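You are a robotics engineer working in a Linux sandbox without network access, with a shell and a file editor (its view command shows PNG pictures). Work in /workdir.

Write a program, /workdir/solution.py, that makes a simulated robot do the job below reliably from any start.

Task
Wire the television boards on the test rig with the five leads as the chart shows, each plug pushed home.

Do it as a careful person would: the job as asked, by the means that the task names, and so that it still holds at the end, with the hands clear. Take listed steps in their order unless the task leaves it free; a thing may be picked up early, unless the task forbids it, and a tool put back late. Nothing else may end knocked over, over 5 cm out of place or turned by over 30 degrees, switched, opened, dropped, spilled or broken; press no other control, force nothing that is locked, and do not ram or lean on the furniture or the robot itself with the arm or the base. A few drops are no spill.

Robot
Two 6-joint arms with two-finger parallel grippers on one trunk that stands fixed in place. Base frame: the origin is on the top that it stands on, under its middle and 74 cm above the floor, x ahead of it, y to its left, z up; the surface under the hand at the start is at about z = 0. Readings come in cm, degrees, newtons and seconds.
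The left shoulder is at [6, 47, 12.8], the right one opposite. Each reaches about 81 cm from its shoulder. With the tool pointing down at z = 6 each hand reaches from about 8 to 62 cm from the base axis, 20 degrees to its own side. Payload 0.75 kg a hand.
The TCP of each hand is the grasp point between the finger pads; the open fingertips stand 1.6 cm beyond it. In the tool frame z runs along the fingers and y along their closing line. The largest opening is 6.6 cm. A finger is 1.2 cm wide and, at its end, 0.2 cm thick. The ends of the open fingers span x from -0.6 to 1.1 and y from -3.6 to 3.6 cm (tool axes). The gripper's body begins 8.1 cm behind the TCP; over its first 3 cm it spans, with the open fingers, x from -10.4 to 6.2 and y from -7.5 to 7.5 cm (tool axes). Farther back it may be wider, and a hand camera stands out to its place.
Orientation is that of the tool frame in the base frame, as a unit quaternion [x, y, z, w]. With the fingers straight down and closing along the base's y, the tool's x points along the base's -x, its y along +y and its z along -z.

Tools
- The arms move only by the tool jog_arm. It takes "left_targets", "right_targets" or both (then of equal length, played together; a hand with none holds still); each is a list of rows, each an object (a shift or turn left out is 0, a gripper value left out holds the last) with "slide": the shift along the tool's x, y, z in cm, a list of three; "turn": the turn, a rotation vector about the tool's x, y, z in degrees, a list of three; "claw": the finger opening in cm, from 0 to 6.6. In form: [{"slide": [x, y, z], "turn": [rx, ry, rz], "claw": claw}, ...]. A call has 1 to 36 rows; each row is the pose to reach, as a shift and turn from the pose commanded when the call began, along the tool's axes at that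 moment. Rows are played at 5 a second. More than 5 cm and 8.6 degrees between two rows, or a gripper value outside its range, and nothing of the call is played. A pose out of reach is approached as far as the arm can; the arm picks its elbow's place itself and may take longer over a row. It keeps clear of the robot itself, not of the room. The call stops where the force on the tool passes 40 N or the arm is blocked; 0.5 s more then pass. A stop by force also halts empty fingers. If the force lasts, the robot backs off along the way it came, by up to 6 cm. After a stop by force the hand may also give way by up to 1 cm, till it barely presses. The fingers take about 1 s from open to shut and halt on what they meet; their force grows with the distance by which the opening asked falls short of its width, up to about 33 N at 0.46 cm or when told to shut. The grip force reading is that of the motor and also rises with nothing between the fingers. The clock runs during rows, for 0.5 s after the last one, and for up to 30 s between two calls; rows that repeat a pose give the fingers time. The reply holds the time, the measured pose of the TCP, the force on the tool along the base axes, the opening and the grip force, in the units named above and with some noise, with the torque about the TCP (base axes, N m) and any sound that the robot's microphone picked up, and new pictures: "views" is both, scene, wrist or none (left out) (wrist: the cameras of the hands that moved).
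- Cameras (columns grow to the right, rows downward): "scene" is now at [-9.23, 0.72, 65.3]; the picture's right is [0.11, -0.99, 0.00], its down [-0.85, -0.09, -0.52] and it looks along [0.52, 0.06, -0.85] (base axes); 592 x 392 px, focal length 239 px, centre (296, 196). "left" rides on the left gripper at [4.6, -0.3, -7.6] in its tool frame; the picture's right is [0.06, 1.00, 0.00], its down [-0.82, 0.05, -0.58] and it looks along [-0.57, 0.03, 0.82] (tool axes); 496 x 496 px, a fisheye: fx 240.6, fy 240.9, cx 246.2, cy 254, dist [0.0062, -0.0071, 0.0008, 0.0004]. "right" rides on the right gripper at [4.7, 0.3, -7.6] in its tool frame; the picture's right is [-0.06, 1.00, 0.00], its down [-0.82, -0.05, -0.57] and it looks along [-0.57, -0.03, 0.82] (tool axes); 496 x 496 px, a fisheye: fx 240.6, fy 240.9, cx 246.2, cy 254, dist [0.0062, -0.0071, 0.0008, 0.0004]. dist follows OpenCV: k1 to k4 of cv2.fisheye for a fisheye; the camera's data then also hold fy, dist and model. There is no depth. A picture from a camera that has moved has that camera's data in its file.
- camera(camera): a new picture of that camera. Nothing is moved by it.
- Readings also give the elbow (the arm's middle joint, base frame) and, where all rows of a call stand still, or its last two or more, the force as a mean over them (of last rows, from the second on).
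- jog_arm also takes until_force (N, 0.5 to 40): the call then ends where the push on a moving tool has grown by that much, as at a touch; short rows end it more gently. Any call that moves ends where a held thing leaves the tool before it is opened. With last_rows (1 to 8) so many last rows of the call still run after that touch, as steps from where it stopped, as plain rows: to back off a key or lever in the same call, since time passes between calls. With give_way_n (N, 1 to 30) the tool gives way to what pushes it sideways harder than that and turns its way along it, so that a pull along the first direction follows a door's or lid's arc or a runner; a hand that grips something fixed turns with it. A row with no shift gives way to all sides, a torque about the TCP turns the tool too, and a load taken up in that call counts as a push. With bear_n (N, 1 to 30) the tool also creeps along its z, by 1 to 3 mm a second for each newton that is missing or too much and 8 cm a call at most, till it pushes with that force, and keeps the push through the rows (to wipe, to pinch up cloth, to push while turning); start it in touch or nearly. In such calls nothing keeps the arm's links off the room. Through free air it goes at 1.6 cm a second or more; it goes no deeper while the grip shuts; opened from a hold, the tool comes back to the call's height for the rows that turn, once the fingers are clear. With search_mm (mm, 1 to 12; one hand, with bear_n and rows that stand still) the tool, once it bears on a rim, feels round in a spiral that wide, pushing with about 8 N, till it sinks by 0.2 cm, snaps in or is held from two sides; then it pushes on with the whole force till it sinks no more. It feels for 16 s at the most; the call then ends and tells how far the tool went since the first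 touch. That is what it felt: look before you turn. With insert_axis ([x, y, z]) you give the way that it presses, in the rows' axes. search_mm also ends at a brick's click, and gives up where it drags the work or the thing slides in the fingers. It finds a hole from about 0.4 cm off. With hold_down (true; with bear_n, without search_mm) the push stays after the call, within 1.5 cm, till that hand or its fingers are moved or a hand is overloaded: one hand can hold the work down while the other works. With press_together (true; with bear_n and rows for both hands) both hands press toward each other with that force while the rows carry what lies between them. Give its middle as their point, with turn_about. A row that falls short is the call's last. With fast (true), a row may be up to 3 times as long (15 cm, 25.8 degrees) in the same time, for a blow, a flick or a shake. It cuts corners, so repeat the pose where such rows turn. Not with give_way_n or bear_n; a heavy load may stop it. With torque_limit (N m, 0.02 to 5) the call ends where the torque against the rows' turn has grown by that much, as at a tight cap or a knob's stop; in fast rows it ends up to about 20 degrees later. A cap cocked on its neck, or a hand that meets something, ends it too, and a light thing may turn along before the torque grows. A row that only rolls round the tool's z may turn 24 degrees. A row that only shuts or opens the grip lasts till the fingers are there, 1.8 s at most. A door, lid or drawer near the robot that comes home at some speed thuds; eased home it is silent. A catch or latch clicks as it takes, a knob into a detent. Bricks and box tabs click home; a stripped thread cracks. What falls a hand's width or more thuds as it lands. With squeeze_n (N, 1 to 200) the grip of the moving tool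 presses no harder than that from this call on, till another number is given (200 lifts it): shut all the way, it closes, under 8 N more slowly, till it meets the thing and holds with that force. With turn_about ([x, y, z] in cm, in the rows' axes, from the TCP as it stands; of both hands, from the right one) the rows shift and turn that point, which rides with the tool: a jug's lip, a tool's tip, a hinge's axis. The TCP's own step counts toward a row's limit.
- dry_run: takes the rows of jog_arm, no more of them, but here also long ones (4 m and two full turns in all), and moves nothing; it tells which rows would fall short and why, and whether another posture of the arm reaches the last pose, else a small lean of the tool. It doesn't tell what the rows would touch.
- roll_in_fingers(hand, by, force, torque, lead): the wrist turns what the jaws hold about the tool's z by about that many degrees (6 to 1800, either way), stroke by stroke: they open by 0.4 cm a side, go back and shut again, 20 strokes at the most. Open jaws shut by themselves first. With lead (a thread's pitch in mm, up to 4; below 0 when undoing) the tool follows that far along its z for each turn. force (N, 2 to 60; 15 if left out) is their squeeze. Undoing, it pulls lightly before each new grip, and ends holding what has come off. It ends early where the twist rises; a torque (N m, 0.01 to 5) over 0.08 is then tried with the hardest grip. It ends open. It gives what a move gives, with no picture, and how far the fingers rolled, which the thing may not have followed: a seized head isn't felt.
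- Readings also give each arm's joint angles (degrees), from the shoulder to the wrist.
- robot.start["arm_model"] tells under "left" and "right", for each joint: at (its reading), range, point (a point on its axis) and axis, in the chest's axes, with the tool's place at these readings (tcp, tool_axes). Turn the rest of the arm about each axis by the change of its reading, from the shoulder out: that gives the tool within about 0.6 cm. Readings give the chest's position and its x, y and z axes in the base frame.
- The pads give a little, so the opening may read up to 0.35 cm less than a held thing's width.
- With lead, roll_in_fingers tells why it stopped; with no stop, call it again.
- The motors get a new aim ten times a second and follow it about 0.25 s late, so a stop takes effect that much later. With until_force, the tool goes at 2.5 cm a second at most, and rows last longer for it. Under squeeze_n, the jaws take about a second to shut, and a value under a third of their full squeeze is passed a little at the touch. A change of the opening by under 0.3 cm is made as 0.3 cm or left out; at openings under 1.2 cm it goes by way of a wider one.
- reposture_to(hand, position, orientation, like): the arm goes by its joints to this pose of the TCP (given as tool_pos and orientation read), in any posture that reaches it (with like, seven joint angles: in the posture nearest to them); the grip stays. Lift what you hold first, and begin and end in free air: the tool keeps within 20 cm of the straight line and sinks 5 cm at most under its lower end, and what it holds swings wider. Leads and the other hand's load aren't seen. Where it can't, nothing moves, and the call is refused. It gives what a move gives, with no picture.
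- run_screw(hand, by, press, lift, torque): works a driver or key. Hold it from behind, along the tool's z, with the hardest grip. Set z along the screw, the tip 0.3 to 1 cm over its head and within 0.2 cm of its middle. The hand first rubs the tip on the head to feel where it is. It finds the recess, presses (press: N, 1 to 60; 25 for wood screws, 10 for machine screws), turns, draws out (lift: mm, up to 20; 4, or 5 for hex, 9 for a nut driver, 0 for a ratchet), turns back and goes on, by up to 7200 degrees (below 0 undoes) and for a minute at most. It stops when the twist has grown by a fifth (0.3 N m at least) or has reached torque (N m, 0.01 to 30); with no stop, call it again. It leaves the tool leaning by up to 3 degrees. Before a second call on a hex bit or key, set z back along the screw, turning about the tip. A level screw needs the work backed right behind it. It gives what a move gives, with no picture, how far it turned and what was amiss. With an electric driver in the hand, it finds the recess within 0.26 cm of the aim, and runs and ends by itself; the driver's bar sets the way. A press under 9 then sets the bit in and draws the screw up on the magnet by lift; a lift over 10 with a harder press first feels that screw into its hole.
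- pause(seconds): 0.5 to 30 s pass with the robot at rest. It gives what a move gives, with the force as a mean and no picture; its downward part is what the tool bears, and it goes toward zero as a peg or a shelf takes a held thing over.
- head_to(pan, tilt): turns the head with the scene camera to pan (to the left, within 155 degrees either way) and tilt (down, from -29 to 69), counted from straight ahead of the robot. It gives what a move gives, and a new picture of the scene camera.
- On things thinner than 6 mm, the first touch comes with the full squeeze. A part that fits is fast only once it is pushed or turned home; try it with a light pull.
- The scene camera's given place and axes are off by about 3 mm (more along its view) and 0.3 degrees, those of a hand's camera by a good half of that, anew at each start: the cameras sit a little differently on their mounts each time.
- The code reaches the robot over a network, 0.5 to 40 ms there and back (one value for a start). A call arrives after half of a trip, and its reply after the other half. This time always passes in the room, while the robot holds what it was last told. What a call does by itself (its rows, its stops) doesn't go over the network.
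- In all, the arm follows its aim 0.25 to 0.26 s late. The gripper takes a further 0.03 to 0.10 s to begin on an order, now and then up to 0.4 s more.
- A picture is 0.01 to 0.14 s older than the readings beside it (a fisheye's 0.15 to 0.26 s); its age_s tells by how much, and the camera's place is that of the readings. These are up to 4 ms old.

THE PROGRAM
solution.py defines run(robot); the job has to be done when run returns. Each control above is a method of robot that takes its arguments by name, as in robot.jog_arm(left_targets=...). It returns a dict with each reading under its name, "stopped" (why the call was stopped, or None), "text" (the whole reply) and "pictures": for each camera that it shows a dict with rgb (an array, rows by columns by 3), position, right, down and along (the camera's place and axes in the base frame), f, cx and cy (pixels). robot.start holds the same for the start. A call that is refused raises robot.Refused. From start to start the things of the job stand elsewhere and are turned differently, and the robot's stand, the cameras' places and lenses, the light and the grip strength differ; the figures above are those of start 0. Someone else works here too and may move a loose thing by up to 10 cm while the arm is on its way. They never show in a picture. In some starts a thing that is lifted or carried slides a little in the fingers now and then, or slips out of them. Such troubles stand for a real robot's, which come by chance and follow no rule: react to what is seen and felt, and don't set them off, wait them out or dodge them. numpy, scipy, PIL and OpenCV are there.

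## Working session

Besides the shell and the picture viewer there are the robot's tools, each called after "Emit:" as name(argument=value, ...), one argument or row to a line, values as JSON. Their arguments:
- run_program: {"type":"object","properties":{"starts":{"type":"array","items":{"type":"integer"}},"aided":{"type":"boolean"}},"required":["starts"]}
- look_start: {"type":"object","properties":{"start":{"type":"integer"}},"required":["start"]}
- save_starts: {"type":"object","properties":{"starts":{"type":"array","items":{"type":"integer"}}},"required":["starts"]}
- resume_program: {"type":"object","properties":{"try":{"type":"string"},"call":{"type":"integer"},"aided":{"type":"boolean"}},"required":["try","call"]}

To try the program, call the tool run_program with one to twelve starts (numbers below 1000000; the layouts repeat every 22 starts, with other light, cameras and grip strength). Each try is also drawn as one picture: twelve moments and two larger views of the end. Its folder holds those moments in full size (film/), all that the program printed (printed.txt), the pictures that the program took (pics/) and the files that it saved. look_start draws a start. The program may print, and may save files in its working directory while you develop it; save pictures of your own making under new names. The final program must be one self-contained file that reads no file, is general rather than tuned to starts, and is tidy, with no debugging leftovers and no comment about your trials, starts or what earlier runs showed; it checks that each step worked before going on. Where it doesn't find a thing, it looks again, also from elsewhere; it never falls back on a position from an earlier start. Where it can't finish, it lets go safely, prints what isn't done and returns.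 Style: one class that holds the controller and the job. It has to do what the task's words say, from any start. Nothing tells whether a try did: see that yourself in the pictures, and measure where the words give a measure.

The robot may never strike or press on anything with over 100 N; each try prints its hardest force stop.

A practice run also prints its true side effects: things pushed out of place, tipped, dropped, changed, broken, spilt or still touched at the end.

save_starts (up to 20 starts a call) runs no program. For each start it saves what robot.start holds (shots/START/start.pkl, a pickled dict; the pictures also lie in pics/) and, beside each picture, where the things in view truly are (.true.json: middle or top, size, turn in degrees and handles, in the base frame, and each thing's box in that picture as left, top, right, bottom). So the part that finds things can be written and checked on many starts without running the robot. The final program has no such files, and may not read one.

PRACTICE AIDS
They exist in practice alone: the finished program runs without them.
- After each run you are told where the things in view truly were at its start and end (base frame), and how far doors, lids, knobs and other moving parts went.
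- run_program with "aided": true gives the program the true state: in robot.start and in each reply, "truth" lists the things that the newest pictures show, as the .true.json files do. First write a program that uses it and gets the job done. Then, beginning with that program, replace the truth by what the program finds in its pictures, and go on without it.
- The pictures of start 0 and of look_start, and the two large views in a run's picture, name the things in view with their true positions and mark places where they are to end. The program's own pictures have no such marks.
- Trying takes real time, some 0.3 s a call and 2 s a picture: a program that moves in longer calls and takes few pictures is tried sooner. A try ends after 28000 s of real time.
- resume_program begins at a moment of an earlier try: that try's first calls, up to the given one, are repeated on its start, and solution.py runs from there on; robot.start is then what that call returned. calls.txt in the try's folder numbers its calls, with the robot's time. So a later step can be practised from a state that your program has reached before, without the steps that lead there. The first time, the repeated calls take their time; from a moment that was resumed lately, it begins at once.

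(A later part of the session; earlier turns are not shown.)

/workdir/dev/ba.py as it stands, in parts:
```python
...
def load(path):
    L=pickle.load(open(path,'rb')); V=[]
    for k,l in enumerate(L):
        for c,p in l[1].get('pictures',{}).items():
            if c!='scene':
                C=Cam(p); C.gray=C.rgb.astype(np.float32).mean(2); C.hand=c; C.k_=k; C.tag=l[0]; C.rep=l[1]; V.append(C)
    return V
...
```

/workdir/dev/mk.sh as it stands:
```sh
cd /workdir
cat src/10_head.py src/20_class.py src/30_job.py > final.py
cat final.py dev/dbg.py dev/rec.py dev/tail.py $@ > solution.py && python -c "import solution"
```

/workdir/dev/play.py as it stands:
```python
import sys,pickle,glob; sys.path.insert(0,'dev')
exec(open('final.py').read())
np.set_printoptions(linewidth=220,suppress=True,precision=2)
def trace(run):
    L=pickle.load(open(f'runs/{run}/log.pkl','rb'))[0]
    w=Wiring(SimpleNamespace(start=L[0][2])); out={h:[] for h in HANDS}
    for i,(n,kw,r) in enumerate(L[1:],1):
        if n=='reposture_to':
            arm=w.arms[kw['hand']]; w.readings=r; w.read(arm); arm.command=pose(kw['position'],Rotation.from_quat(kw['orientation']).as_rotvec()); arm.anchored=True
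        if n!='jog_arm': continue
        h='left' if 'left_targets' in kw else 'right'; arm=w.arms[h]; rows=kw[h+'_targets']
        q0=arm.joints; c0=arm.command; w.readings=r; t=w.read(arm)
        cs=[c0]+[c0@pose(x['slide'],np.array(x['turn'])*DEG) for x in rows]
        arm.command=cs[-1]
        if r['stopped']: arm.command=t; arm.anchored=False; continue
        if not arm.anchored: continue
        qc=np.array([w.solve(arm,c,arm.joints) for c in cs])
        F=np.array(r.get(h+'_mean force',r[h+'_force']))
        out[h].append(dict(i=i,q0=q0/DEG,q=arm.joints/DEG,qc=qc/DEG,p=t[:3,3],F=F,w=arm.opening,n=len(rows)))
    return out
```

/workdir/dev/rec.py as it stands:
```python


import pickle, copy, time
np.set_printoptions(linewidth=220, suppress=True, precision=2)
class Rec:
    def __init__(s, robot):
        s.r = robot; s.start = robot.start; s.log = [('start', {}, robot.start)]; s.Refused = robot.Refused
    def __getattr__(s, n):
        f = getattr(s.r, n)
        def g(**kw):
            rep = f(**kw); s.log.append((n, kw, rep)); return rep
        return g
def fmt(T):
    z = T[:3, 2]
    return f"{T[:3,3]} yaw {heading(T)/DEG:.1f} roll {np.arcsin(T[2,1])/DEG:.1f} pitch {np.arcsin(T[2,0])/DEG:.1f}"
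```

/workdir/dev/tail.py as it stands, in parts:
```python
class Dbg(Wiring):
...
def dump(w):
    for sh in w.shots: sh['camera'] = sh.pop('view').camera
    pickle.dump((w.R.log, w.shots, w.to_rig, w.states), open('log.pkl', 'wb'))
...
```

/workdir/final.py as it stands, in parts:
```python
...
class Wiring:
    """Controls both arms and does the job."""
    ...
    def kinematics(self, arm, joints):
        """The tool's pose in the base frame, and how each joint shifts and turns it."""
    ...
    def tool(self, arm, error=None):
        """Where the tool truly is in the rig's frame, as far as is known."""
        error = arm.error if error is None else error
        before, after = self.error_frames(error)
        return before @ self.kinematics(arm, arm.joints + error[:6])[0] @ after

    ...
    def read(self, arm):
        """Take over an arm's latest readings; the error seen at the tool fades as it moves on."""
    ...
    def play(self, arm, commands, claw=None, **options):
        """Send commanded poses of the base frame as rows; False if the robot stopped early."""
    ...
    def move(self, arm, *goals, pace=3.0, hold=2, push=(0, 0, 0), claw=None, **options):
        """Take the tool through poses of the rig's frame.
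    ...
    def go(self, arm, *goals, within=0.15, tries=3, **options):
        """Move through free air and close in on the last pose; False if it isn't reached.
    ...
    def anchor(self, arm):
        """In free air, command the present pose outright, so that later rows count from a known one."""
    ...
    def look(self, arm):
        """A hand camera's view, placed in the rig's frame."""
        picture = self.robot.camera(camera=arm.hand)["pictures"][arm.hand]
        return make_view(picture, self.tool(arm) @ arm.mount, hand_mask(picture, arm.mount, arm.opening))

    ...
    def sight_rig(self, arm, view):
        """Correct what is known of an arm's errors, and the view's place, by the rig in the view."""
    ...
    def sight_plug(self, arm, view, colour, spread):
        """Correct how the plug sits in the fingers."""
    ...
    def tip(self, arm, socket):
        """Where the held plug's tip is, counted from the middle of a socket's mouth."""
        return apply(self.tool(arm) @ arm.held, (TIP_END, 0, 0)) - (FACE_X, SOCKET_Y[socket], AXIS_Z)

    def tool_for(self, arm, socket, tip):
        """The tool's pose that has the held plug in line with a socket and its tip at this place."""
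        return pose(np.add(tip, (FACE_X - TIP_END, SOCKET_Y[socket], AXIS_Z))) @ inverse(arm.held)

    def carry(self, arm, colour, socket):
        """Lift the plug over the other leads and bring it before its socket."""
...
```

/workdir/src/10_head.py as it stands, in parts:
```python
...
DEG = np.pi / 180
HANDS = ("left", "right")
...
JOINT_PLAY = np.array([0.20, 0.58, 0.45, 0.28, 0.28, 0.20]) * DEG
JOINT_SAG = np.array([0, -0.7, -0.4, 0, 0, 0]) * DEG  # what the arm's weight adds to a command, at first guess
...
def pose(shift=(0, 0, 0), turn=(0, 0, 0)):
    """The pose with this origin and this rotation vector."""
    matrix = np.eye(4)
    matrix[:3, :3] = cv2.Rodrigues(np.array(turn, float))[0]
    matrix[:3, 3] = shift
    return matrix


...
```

```bash
cd /workdir && cat dev/x2.py | head -40; sed -n 88,100p runs/009_start1/calls.txt | cut -c1-150; cat > dev/play3.py <<'E'
exec(open('dev/play.py').read())
from scipy.signal import lombscargle
for run in sys.argv[1:]:
    T=trace(run)
    for h in HANDS:
        D=[d for d in T[h] if d['p'][2]>3.5 and np.linalg.norm(d['F'])<11]
        e=np.array([d['qc'][-1]-d['q'] for d in D]); dq=np.array([d['q']-d['q0'] for d in D]); q=np.array([d['q'] for d in D]); qc=np.array([d['qc'][-1] for d in D])
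        s=''; R=np.zeros_like(e)
        for j in range(6):
            A=np.c_[np.ones(len(D)),np.clip(dq[:,j]/0.1,-1,1)]; r=np.clip(e[:,j]-A@np.linalg.lstsq(A,e[:,j],rcond=None)[0],-.7,.7); R[:,j]=r
            per=1/np.linspace(1/20,1/0.3,4000)
            for x in (q,qc):
                p=lombscargle(x[:,j],r-r.mean(),2*np.pi/per,normalize=True); s+=f' {per[p.argmax()]:5.2f}:{p.max():.2f}'
            s+=' |'
        print(f'{run:12s} {h:5s}',len(D),s)
    print(np.corrcoef(R.T))
E
python dev/play3.py 009_start1 010_start3
```

```text
GRIP = hand_pose((-0.15, 0, 1.38))
def run(robot):
    R = Rec(robot); w = Wiring.__new__(Wiring); w.robot = R; w.readings = robot.start; w.plugged = {}
    w.arms, w.to_rig, held = pickle.load(open('/workdir/runs/006_start0/state_left.pkl', 'rb'))
    arm = w.arms['left']; hand = 'left'; colour = 'black'; ys = SOCKET_Y[2]; shots = []
    def tip(): return apply(w.tool(arm) @ held, (TIP_END, 0, 0)) - (0, ys, MOUTH_Z)
    def at(x, dy, dz): return pose((-TIP_END + x, ys + dy, MOUTH_Z + dz)) @ inverse(held)
    def look(tag):
        v = w.look(arm); clear = v.clear.copy()
        hull = project(v.picture, apply(inverse(arm.mount) @ held, [(x, y, z) for x in (-3, 1.1) for y in (-1, 1) for z in (-.6, .6)] + [(1.85, y, z) for y in (-.7, .7) for z in (-.3, .35)]))
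        m = np.ones(clear.shape, np.uint8); cv2.fillConvexPoly(m, cv2.convexHull(hull.astype(np.int32)), 0); v.clear = clear & (m > 0)
        t0 = tip(); f = w.sight_rig(arm, v); print('   ', tag, 'rig', f.count, round(f.share, 2), t0, '->', tip(), fmt(w.tool(arm) @ held))
        cv2.imwrite(f'd{len(shots):02d}_{tag}.png', overlay(v, [(rig_model(), inverse(v.camera), (0, 255, 0), None)], 2)); shots.append(tag)
    try:
        for dy, dz in ((0, 0), (0, 0.15), (0, -0.15), (0.25, 0), (0, 0.3), (0, -0.3), (-0.35, 0)):
            print('=== offset', dy, dz)
            for k in range(2):
                w.go(arm, at(-0.5, dy, dz), within=0.04, tries=6, pace=0.5); look('gap')
            w.move(arm, at(0.1, dy, dz), pace=0.1, hold=3); look('touch')
            base = w.tool(arm); done = False
            for F in np.arange(2, 32, 3.0):
                w.move(arm, pose((0.05, 0, 0)) @ base, hold=3, push=(F, 0, 0))
                print('F', F, w.readings[hand + '_mean force'], tip(), w.readings.get('heard'), w.readings['stopped'])
                if tip()[0] > 0.6: done = True; break
            look('in')
            if done:
                base = w.tool(arm)
                for F in np.arange(0, 32, 3.0):
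                    w.move(arm, pose((-0.1, 0, 0)) @ base, hold=3, push=(-F, 0, 0))
                    print('P', F, w.readings[hand + '_mean force'], tip(), w.readings.get('heard'), w.readings['stopped'])
                    if tip()[0] < 0.1: break
                else:
                    print('stuck'); w.move(arm, base); return
            else: w.move(arm, base)
    finally:
        pickle.dump((R.log, shots), open('log.pkl', 'wb'))
88 121.1 s jog_arm
89 122.2 s jog_arm
90 123.4 s jog_arm
91 124.9 s jog_arm
92 126.5 s jog_arm
93 126.5 s camera
94 128.2 s jog_arm
95 131.9 s jog_arm
96 133.1 s jog_arm
97 134.8 s jog_arm
98 136.2 s jog_arm
99 136.2 s camera
100 138.1 s jog_arm
009_start1   left  92   0.34:0.16  0.45:0.15 |  0.49:0.12  0.77:0.14 |  0.31:0.16  3.40:0.15 |  0.57:0.13  0.42:0.18 |  0.64:0.12  0.66:0.14 |  0.34:0.18 16.05:0.14 |
009_start1   right 141   0.83:0.08  5.32:0.09 |  1.24:0.11  0.82:0.22 |  0.31:0.09  8.07:0.14 |  1.70:0.17  1.00:0.07 |  3.98:0.12  0.31:0.13 |  1.93:0.09  6.22:0.08 |
[[ 1.    0.01  0.29  0.35  0.04  0.2 ]
 [ 0.01  1.   -0.39  0.07  0.35 -0.02]
 [ 0.29 -0.39  1.   -0.   -0.69  0.18]
 [ 0.35  0.07 -0.    1.    0.24 -0.5 ]
 [ 0.04  0.35 -0.69  0.24  1.   -0.13]
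 [ 0.2  -0.02  0.18 -0.5  -0.13  1.  ]]
010_start3   left  113   1.39:0.14  5.80:0.11 |  2.05:0.14  4.84:0.18 |  0.53:0.14  1.12:0.07 |  0.63:0.11  0.91:0.13 |  1.35:0.10  0.31:0.08 |  1.21:0.09  0.50:0.19 |
010_start3   right 101   2.90:0.17  0.35:0.12 |  0.31:0.16  4.25:0.15 |  0.95:0.10  0.50:0.13 |  0.51:0.16  0.51:0.09 |  1.24:0.18  1.01:0.12 |  0.35:0.14  0.32:0.15 |
[[ 1.    0.19  0.18  0.39  0.16  0.17]
 [ 0.19  1.   -0.18  0.24  0.29 -0.12]
 [ 0.18 -0.18  1.    0.21 -0.54  0.15]
 [ 0.39  0.24  0.21  1.    0.08 -0.53]
 [ 0.16  0.29 -0.54  0.08  1.   -0.1 ]
 [ 0.17 -0.12  0.15 -0.53 -0.1   1.  ]]
```

```bash
cd /workdir && cat > dev/resume.py <<'E'

def resumed(robot, run, call):
    global W
    L, shots, to_rig, states = pickle.load(open(f'/workdir/runs/{run}/log.pkl', 'rb'))
    w = W = Dbg.__new__(Dbg); w.__dict__.update(states[call][1]); w.R = w.robot = Rec(robot); w.shots = []; w.depth = 0
    w.readings = robot.start if 'left_tool_pos' in robot.start else [r for n, k, r in L[:call + 1] if 'left_tool_pos' in r or 'right_tool_pos' in r][-1]
    w.R.log = [('start', {}, L[0][2])] + [('old', {}, {})] * call
    return w
E
cat > dev/x4.py <<'E'

def run(robot):
    w = resumed(robot, '009_start1', 93); arm = w.arms['right']; colour = 'yellow'; socket = 5
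    try:
        w.carry(arm, colour, socket); w.socket = socket
        for dy, dz in ((0, 0), (0.3, 0), (0, 0.25), (-0.3, -0.2), (-0.25, 0.2)):
            print('=== offset', dy, dz)
            if not arm.anchored: w.anchor(arm)
            w.go(arm, w.tool_for(arm, socket, (-1.4, 0, 0)), within=0.2, pace=0.8, hold=3)
            v = w.look(arm); w.sight_rig(arm, v); w.sight_plug(arm, v, colour, (0.12, 0.04, 0.08, 1 * DEG, 1.5 * DEG, 1.2 * DEG))
            w.go(arm, w.tool_for(arm, socket, (-0.5, dy, dz)), within=0.12, pace=0.4, hold=3)
            w.move(arm, w.tool_for(arm, socket, (0, dy, dz)), pace=0.2, hold=3)
            axis = w.tool(arm)[0, :3]
            r = w.readings = w.robot.jog_arm(right_targets=[{}] * 4, bear_n=22, search_mm=4, insert_axis=axis.tolist())
            w.read(arm); arm.command, arm.anchored = w.kinematics(arm, arm.joints + arm.sag)[0], False
            print(r['text'][:900]); print('tip', w.tip(arm, socket), r['time'], r.get('heard'), [t['centre'] for t in r['truth'] if t['name'] == 'yellow plug'])
            w.move(arm, w.tool(arm), hold=3)
            if w.tip(arm, socket)[0] > 0.2:
                for F in np.arange(4, 32, 4.0):
                    w.move(arm, pose((-0.1, 0, 0)) @ w.tool(arm), hold=3, push=(-F, 0, 0))
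                    if w.tip(arm, socket)[0] < 0.1: break
            w.move(arm, w.tool_for(arm, socket, (-1.4, 0, 0)))
    finally:
        dump(w); print('\n' * 2000)
E
sh dev/mk.sh dev/resume.py dev/x4.py
```

```text
(no output)
```

Emit:
resume_program(
  try="009_start1",
  call=93,
  aided=true,
)

```text
start 1: the program ran to its end; ended at 298 s after 78 calls; force stops 0; side effects: wr yellow lead a is still touched; picture: runs/011_start1/film.png
truly, at the start (base frame, cm): red lead middle [23.1, 44.5, 0.3]; red plug middle [31.8, 43.1, 0.5], turned -121.0 degrees; red plug middle [28.5, 37.5, 0.5], turned -121.0 degrees; black lead middle [28.8, 32.8, 0.3]; black plug middle [37.5, 30.7, 0.5], turned -127.0 degrees; black plug middle [33.6, 25.5, 0.5], turned -127.0 degrees; blue lead middle [29.7, -7.8, 0.3]; blue plug middle [38.3, -5.6, 0.5], turned -97.0 degrees; blue plug middle [37.5, -12.0, 0.5], turned -97.0 degrees; yellow lead middle [18.9, -23.9, 0.3]; yellow plug middle [27.1, -17.0, 0.5], turned -82.0 degrees; yellow plug middle [28.7, -28.4, 0.5], turned -82.0 degrees; green lead middle [27.2, 9.8, 0.2]; green plug middle [35.0, 20.7, 0.5], turned -78.0 degrees; green plug middle [38.7, 3.0, 0.5], turned -78.0 degrees; wiring chart middle [64.5, 12.0, 11.5], turned -90.0 degrees
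truly, at the end (base frame, cm): red lead middle [23.1, 44.5, 0.3]; red plug middle [31.8, 43.1, 0.5], turned -121.0 degrees; red plug middle [28.5, 37.5, 0.5], turned -121.0 degrees; black lead middle [28.8, 32.8, 0.3]; black plug middle [37.5, 30.7, 0.5], turned -127.0 degrees; black plug middle [33.6, 25.5, 0.5], turned -127.0 degrees; blue lead middle [31.8, -5.6, 0.3]; blue plug middle [40.5, -5.7, 0.5], turned -114.0 degrees; blue plug middle [38.1, -12.1, 0.5], turned -114.0 degrees; yellow lead middle [27.5, -2.8, 0.9]; yellow plug middle [39.0, 2.0, 3.0], turned -90.0 degrees; yellow plug middle [31.9, -13.8, 0.5], turned -128.0 degrees; green lead middle [37.8, -7.3, 3.7]; green plug middle [46.1, 7.8, 4.2], turned -93.0 degrees; green plug middle [40.9, -21.4, 4.0], turned -91.0 degrees; wiring chart middle [64.5, 12.0, 11.5], turned -90.0 degrees

[167] move (np.float64(-12.0), 0, 0) F [12.94, 1.45, 0.92] tip [ 5.66 -0.85  0.94]  
[168] move (np.float64(-16.0), 0, 0) F [13.68, -2.98, -0.74] tip [ 5.67 -0.86  1.11]  
[169] move (np.float64(-20.0), 0, 0) F [18.62, -0.64, 1.19] tip [ 5.61 -0.73  1.53] stopped in row 4 (right hand): the arm was blocked; the commanded pose is now the measured one 
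[170] move (np.float64(-24.0), 0, 0) F [-1.11, -1.29, -0.02] tip [-3.97  5.41  1.05]  
[171] move  F [3.96, 7.59, -1.1] tip [-1.28 -0.14 -1.02]
```

```bash
cd /workdir && grep -v '^$' runs/011_start1/printed.txt | cut -c1-420 | grep -v 'rig right ok\|held ok' | head -120
```

```text
[ 93] > carry right yellow 5
[ 97] < carry True
=== offset 0 0
[ 98] move  F [-3.45, -6.95, -0.74] tip [-1.43  0.   -0.09]  
[100] move  F [-3.66, -7.17, -1.0] tip [-0.58 -0.08 -0.11]  
[101] move  F [2.13, 4.37, 0.34] tip [-0.45  0.03 -0.06]  
[102] move  F [-4.34, -7.97, -0.43] tip [-0.09 -0.06 -0.09]  
time: 158.3
left_tool_pos: [28.03, 41.52, 20.6]
left_orientation: [-0.008, 0.999, -0.031, -0.006]
left_force: [-0.2, -0.3, -0.2]
left_mean force: [0.56, -0.21, -0.05]
left_wrist_torque: [0.0, -0.04, -0.02]
left_width: 6.58
left_grasp_force: 0.0
left_joint angles: [10.8, -25.0, 0.0, 118.8, 3.6, 86.2, 11.5]
left_elbow: [-1.1, 48.4, 42.5]
right_tool_pos: [40.41, 2.16, 5.9]
right_orientation: [-0.073, 0.988, -0.066, 0.12]
right_force: [-16.2, -0.5, 3.1]
right_mean force: [-13.09, -6.01, 0.67]
right_wrist_torque: [-0.14, 0.31, -0.13]
right_width: 1.28
right_grasp_force: 33.1
right_joint angles: [60.2, 65.1, 0.0, 15.1, -15.8, 98.0, 49.2]
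right_elbow: [20.8, -21.21, 19.99]
right hand out of reach, approached as far as the arm can: row 4 (row 4: the arm is stretched; short by 0.0 cm and 0.0 degrees)
right joints allow a turn about the tool's z of: [0.0, 0.0]
the right tool went since the first t
tip [0.37 0.07 0.12] 158.3 None [[40.4, 2.1, 4.2], [29.5, -19.0, 0.5]]
[104] move  F [-16.03, -0.29, 2.35] tip [0.37 0.07 0.12]  
[105] move (np.float64(-4.0), 0, 0) F [-12.03, -3.79, -6.6] tip [0.37 0.02 0.12]  
[106] move (np.float64(-8.0), 0, 0) F [-6.97, 0.39, 2.33] tip [0.4  0.04 0.13]  
[107] move (np.float64(-12.0), 0, 0) F [-3.21, 0.32, 2.54] tip [0.38 0.09 0.16]  
[108] move (np.float64(-16.0), 0, 0) F [2.41, 4.23, -0.23] tip [-0.16  0.63 -0.07]  
[109] move  F [-2.45, 9.52, -5.41] tip [ 1.06 -1.72 -1.21]  
=== offset 0.3 0
[111] move  F [0.55, 0.69, -2.31] tip [-1.86 -0.07 -1.12]  
[112] move  F [3.52, 7.38, -0.89] tip [-1.23 -0.23 -0.89]  
[113] move  F [2.9, 5.82, -1.19] tip [-1.56  0.05 -0.15]  
[115] move  F [-1.13, -1.38, 0.38] tip [-0.15  0.52  0.61]  
[116] move  F [-0.85, -1.94, 0.65] tip [-0.5   0.38  0.27]  
[117] move  F [-3.08, -6.46, -0.27] tip [-0.52  0.13 -0.04]  
[118] move  F [-3.98, -7.1, -0.43] tip [-0.04  0.18 -0.1 ]  
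time: 185.2
left_tool_pos: [28.03, 41.52, 20.62]
left_orientation: [-0.008, 0.999, -0.031, -0.005]
left_force: [-0.3, 0.1, -0.7]
left_mean force: [0.04, -0.01, 0.01]
left_wrist_torque: [-0.01, -0.01, -0.04]
left_width: 6.58
left_grasp_force: 0.0
left_joint angles: [10.8, -25.0, 0.0, 118.8, 3.6, 86.2, 11.5]
left_elbow: [-1.2, 48.41, 42.51]
right_tool_pos: [40.92, 3.96, 5.0]
right_orientation: [-0.056, 0.985, -0.038, 0.156]
right_force: [1.9, 3.5, 2.9]
right_mean force: [-9.49, -5.91, 0.43]
right_wrist_torque: [-0.06, -0.1, 0.02]
right_width: 1.28
right_grasp_force: 33.5
right_joint angles: [61.2, 65.9, 0.0, 15.7, -17.4, 92.3, 53.0]
right_elbow: [20.41, -20.9, 19.59]
right joints allow a turn about the tool's z of: [120.0, -220.0]
the right tool went since the first touch: [0.89, 1.21, -0.29]
chest position: [0.02, -0.01, 12.81]
chest axes: [[1.0, 0.0, 0.0], [0.0, 1.0, 0.0], [0.0, 0.0, 1.0
tip [ 0.75  1.88 -0.86] 185.2 None [[41.1, 4.1, 3.5], [29.7, -18.0, 0.5]]
[120] move  F [3.1, 5.78, 2.02] tip [ 0.81  2.   -0.58]  
[121] move (np.float64(-4.0), 0, 0) F [1.72, 3.55, -1.44] tip [-1.19  3.04 -0.91]  
[122] move  F [2.53, 4.44, -1.15] tip [-1.42 -0.63 -0.57]  
=== offset 0 0.25
[124] move  F [0.41, 0.53, -0.88] tip [-1.58  0.18 -0.48]  
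[125] move  F [-1.08, -1.73, -2.01] tip [-1.44 -0.32 -0.43]  
[126] move  F [-0.35, -0.24, -1.55] tip [-1.43  0.18 -0.27]  
[128] move  F [-3.85, -6.93, -1.0] tip [-0.23 -0.1   0.56]  
[129] move  F [1.91, 4.0, -0.19] tip [-0.53  0.12  0.2 ]  
[130] move  F [-4.29, -7.24, -0.84] tip [-0.03 -0.19  0.4 ]  
time: 218.1
left_tool_pos: [28.01, 41.53, 20.64]
left_orientation: [-0.008, 0.999, -0.031, -0.005]
left_force: [0.6, -0.1, -0.2]
left_mean force: [0.12, -0.05, 0.01]
left_wrist_torque: [0.01, -0.01, 0.01]
left_width: 6.58
left_grasp_force: 0.0
left_joint angles: [10.8, -25.1, 0.0, 118.8, 3.6, 86.3, 11.5]
left_elbow: [-1.2, 48.41, 42.51]
right_tool_pos: [48.44, -1.15, 8.47]
right_orientation: [-0.039, 0.981, -0.024, 0.187]
right_force: [-3.3, -5.4, -0.3]
right_mean force: [-7.7, -3.27, -1.14]
right_wrist_torque: [0.05, -0.06, 0.0]
right_width: 1.28
right_grasp_force: 33.3
right_joint angles: [53.0, 57.0, 0.0, 27.5, -18.4, 84.0, 48.4]
right_elbow: [23.1, -24.3, 24.21]
right joints allow a turn about the tool's z of: [120.0, -220.0]
the right tool went since the first touch: [8.36, -3.89, 2.49]
chest position: [0.01, -0.01, 12.81]
chest axes: [[1.0, 0.0, 0.0], [0.0, 1.0, 0.0], [0.0, 0.0, 1.
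tip [ 8.4  -3.29  2.74] 218.1 None [[48.6, -1.2, 6.8], [30.1, -17.4, 0.6]]
[132] move  F [-3.53, -4.68, -0.88] tip [ 8.4  -3.29  2.74]  
[133] move (np.float64(-4.0), 0, 0) F [-4.82, -6.53, -1.18] tip [ 6.82 -2.01  2.92]  
[134] move (np.float64(-8.0), 0, 0) F [-2.91, -4.68, -1.0] tip [3.72 0.26 2.75]  
[135] move (np.float64(-12.0), 0, 0) F [-2.56, -4.57, -1.05] tip [-1.41  3.43  2.3 ]  
[136] move  F [4.1, 8.65, -0.73] tip [-1.36 -0.2  -0.98]  
=== offset -0.3 -0.2
[138] move  F [3.28, 6.57, -0.98] tip [-1.49 -0.07 -0.71]  
[139] move  F [1.76, 3.37, -1.84] tip [-1.42 -0.14 -0.66]  
[140] move  F [0.95, 1.85, -2.12] tip [-1.47 -0.05 -0.08]  
[142] move  F [-1.08, -1.4, 0.47] tip [-0.29 -0.11  0.32]  
[143] move  F [0.42, 0.51, 1.11] tip [-0.59 -0.34  0.08]  
[144] move  F [-1.43, -2.53, 0.7] tip [-0.4  -0.21  0.02]  
[145] move  F [-3.74, -6.86, -0.78] tip [-0.12 -0.41 -0.15]  
time: 252.8
left_tool_pos: [28.02, 41.53, 20.64]
left_orientation: [-0.008, 0.999, -0.031, -0.005]
left_force: [-0.4, -0.3, 0.3]
left_mean force: [-0.05, -0.08, 0.04]
```

```bash
cd /workdir && cat > dev/play4.py <<'E'
exec(open('dev/play.py').read())
import os
runs=['009_start1','010_start0','010_start3','010_start5','010_start10']
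if not os.path.exists('dev/play.pkl'):
    A=[]
    for run in runs:
        T=trace(run); L=pickle.load(open(f'runs/{run}/log.pkl','rb'))[0]; w=Wiring(SimpleNamespace(start=L[0][2]))
        for h in HANDS:
            for d in T[h]:
                d['J']=w.kinematics(w.arms[h],d['q']*DEG)[1]; d['r']=np.hypot(*(d['p']-w.arms[h].points[0])[:2])
            A.append([d for d in T[h] if d['p'][2]>3.2 and np.linalg.norm(d['F'])<11 and np.abs(d['qc'][-1]-d['q']).max()<2.6 and abs(d['qc'][-1][0]-d['q'][0])<0.8])
    pickle.dump(A,open('dev/play.pkl','wb'))
A=pickle.load(open('dev/play.pkl','rb'))
def ev(play,sag,gs,gp,slope=np.zeros(6),sslope=np.zeros(6),show=False):
    E=[];Q=[]
    for D in A:
        s=sag.copy(); p=play.copy()
        for d in D:
            u=(d['r']-45)/15; pp=p+slope*u; ss=s+sslope*u
            q=d['q0'].copy()
            for c in d['qc'][1:]: q=np.clip(q,c-ss-pp,c-ss+pp)
            way=np.sign(np.round(d['qc'][-1]-ss-q,6)/pp)*(np.abs(np.abs(d['qc'][-1]-ss-q)-pp)<1e-6)
            e=q-d['q']
            if np.abs(d['q']-d['q0']).max()<4 and d['p'][2]<7: E.append(d['J'][:3]@e*DEG); Q.append(e)
            e=np.clip(e,-.5,.5)*np.abs(way); s=s+gs*e; p=np.maximum(p+gp*e*way,0.01)
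    E=np.array(E)
    if show: print(len(E),'rms xyz',np.sqrt((E**2).mean(0)).round(3),'joints',np.sqrt((np.array(Q)**2).mean(0)))
    return np.sqrt((np.minimum(E**2,0.4**2)).mean(0)[1:].sum())+0.1*np.sqrt(np.mean(np.minimum(np.array(Q)**2,0.5)))
P=JOINT_PLAY/DEG; S=JOINT_SAG/DEG
np.set_printoptions(precision=3)
for gs,gp in ((0,0),(.15,0),(.3,0),(.6,0),(.15,.15),(.3,.3),(.1,.05)): print(gs,gp,end=' '); ev(P,S,gs,gp,show=True)
from scipy.optimize import minimize
f=lambda x: ev(x[:6],np.r_[0,x[6],x[7],x[8],0,0],x[9],x[10],np.r_[0,x[11],x[12],0,0,0],np.r_[0,x[13],x[14],0,0,0])
r=minimize(f,np.r_[P,-.75,-.45,-.1,.15,.05,.1,0,-.1,0],method='Powell',options=dict(maxfev=900,xtol=0.02,ftol=1e-3)); x=r.x; print(x)
ev(x[:6],np.r_[0,x[6],x[7],x[8],0,0],x[9],x[10],np.r_[0,x[11],x[12],0,0,0],np.r_[0,x[13],x[14],0,0,0],show=True)
E
time python dev/play4.py
```

```text
0 0 562 rms xyz [0.128 0.105 0.264] joints [0.145 0.322 0.253 0.264 0.234 0.257]
0.15 0 562 rms xyz [0.106 0.081 0.153] joints [0.133 0.188 0.204 0.23  0.225 0.255]
0.3 0 562 rms xyz [0.106 0.084 0.144] joints [0.134 0.174 0.205 0.236 0.234 0.264]
0.6 0 562 rms xyz [0.109 0.094 0.144] joints [0.144 0.172 0.218 0.256 0.254 0.289]
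0.15 0.15 562 rms xyz [0.103 0.079 0.153] joints [0.135 0.185 0.206 0.208 0.216 0.256]
0.3 0.3 562 rms xyz [0.109 0.087 0.146] joints [0.142 0.178 0.216 0.219 0.235 0.273]
0.1 0.05 562 rms xyz [0.101 0.076 0.156] joints [0.131 0.19  0.203 0.207 0.21  0.248]
[ 0.186  0.677  0.378 -0.118  0.107  0.131 -0.737 -0.698 -0.688  0.149  0.017  0.236  0.061 -0.41   0.038]
562 rms xyz [0.1   0.07  0.084] joints [0.13  0.117 0.198 0.219 0.209 0.246]
real	0m35.440s
user	0m35.073s
sys	0m0.460s
```

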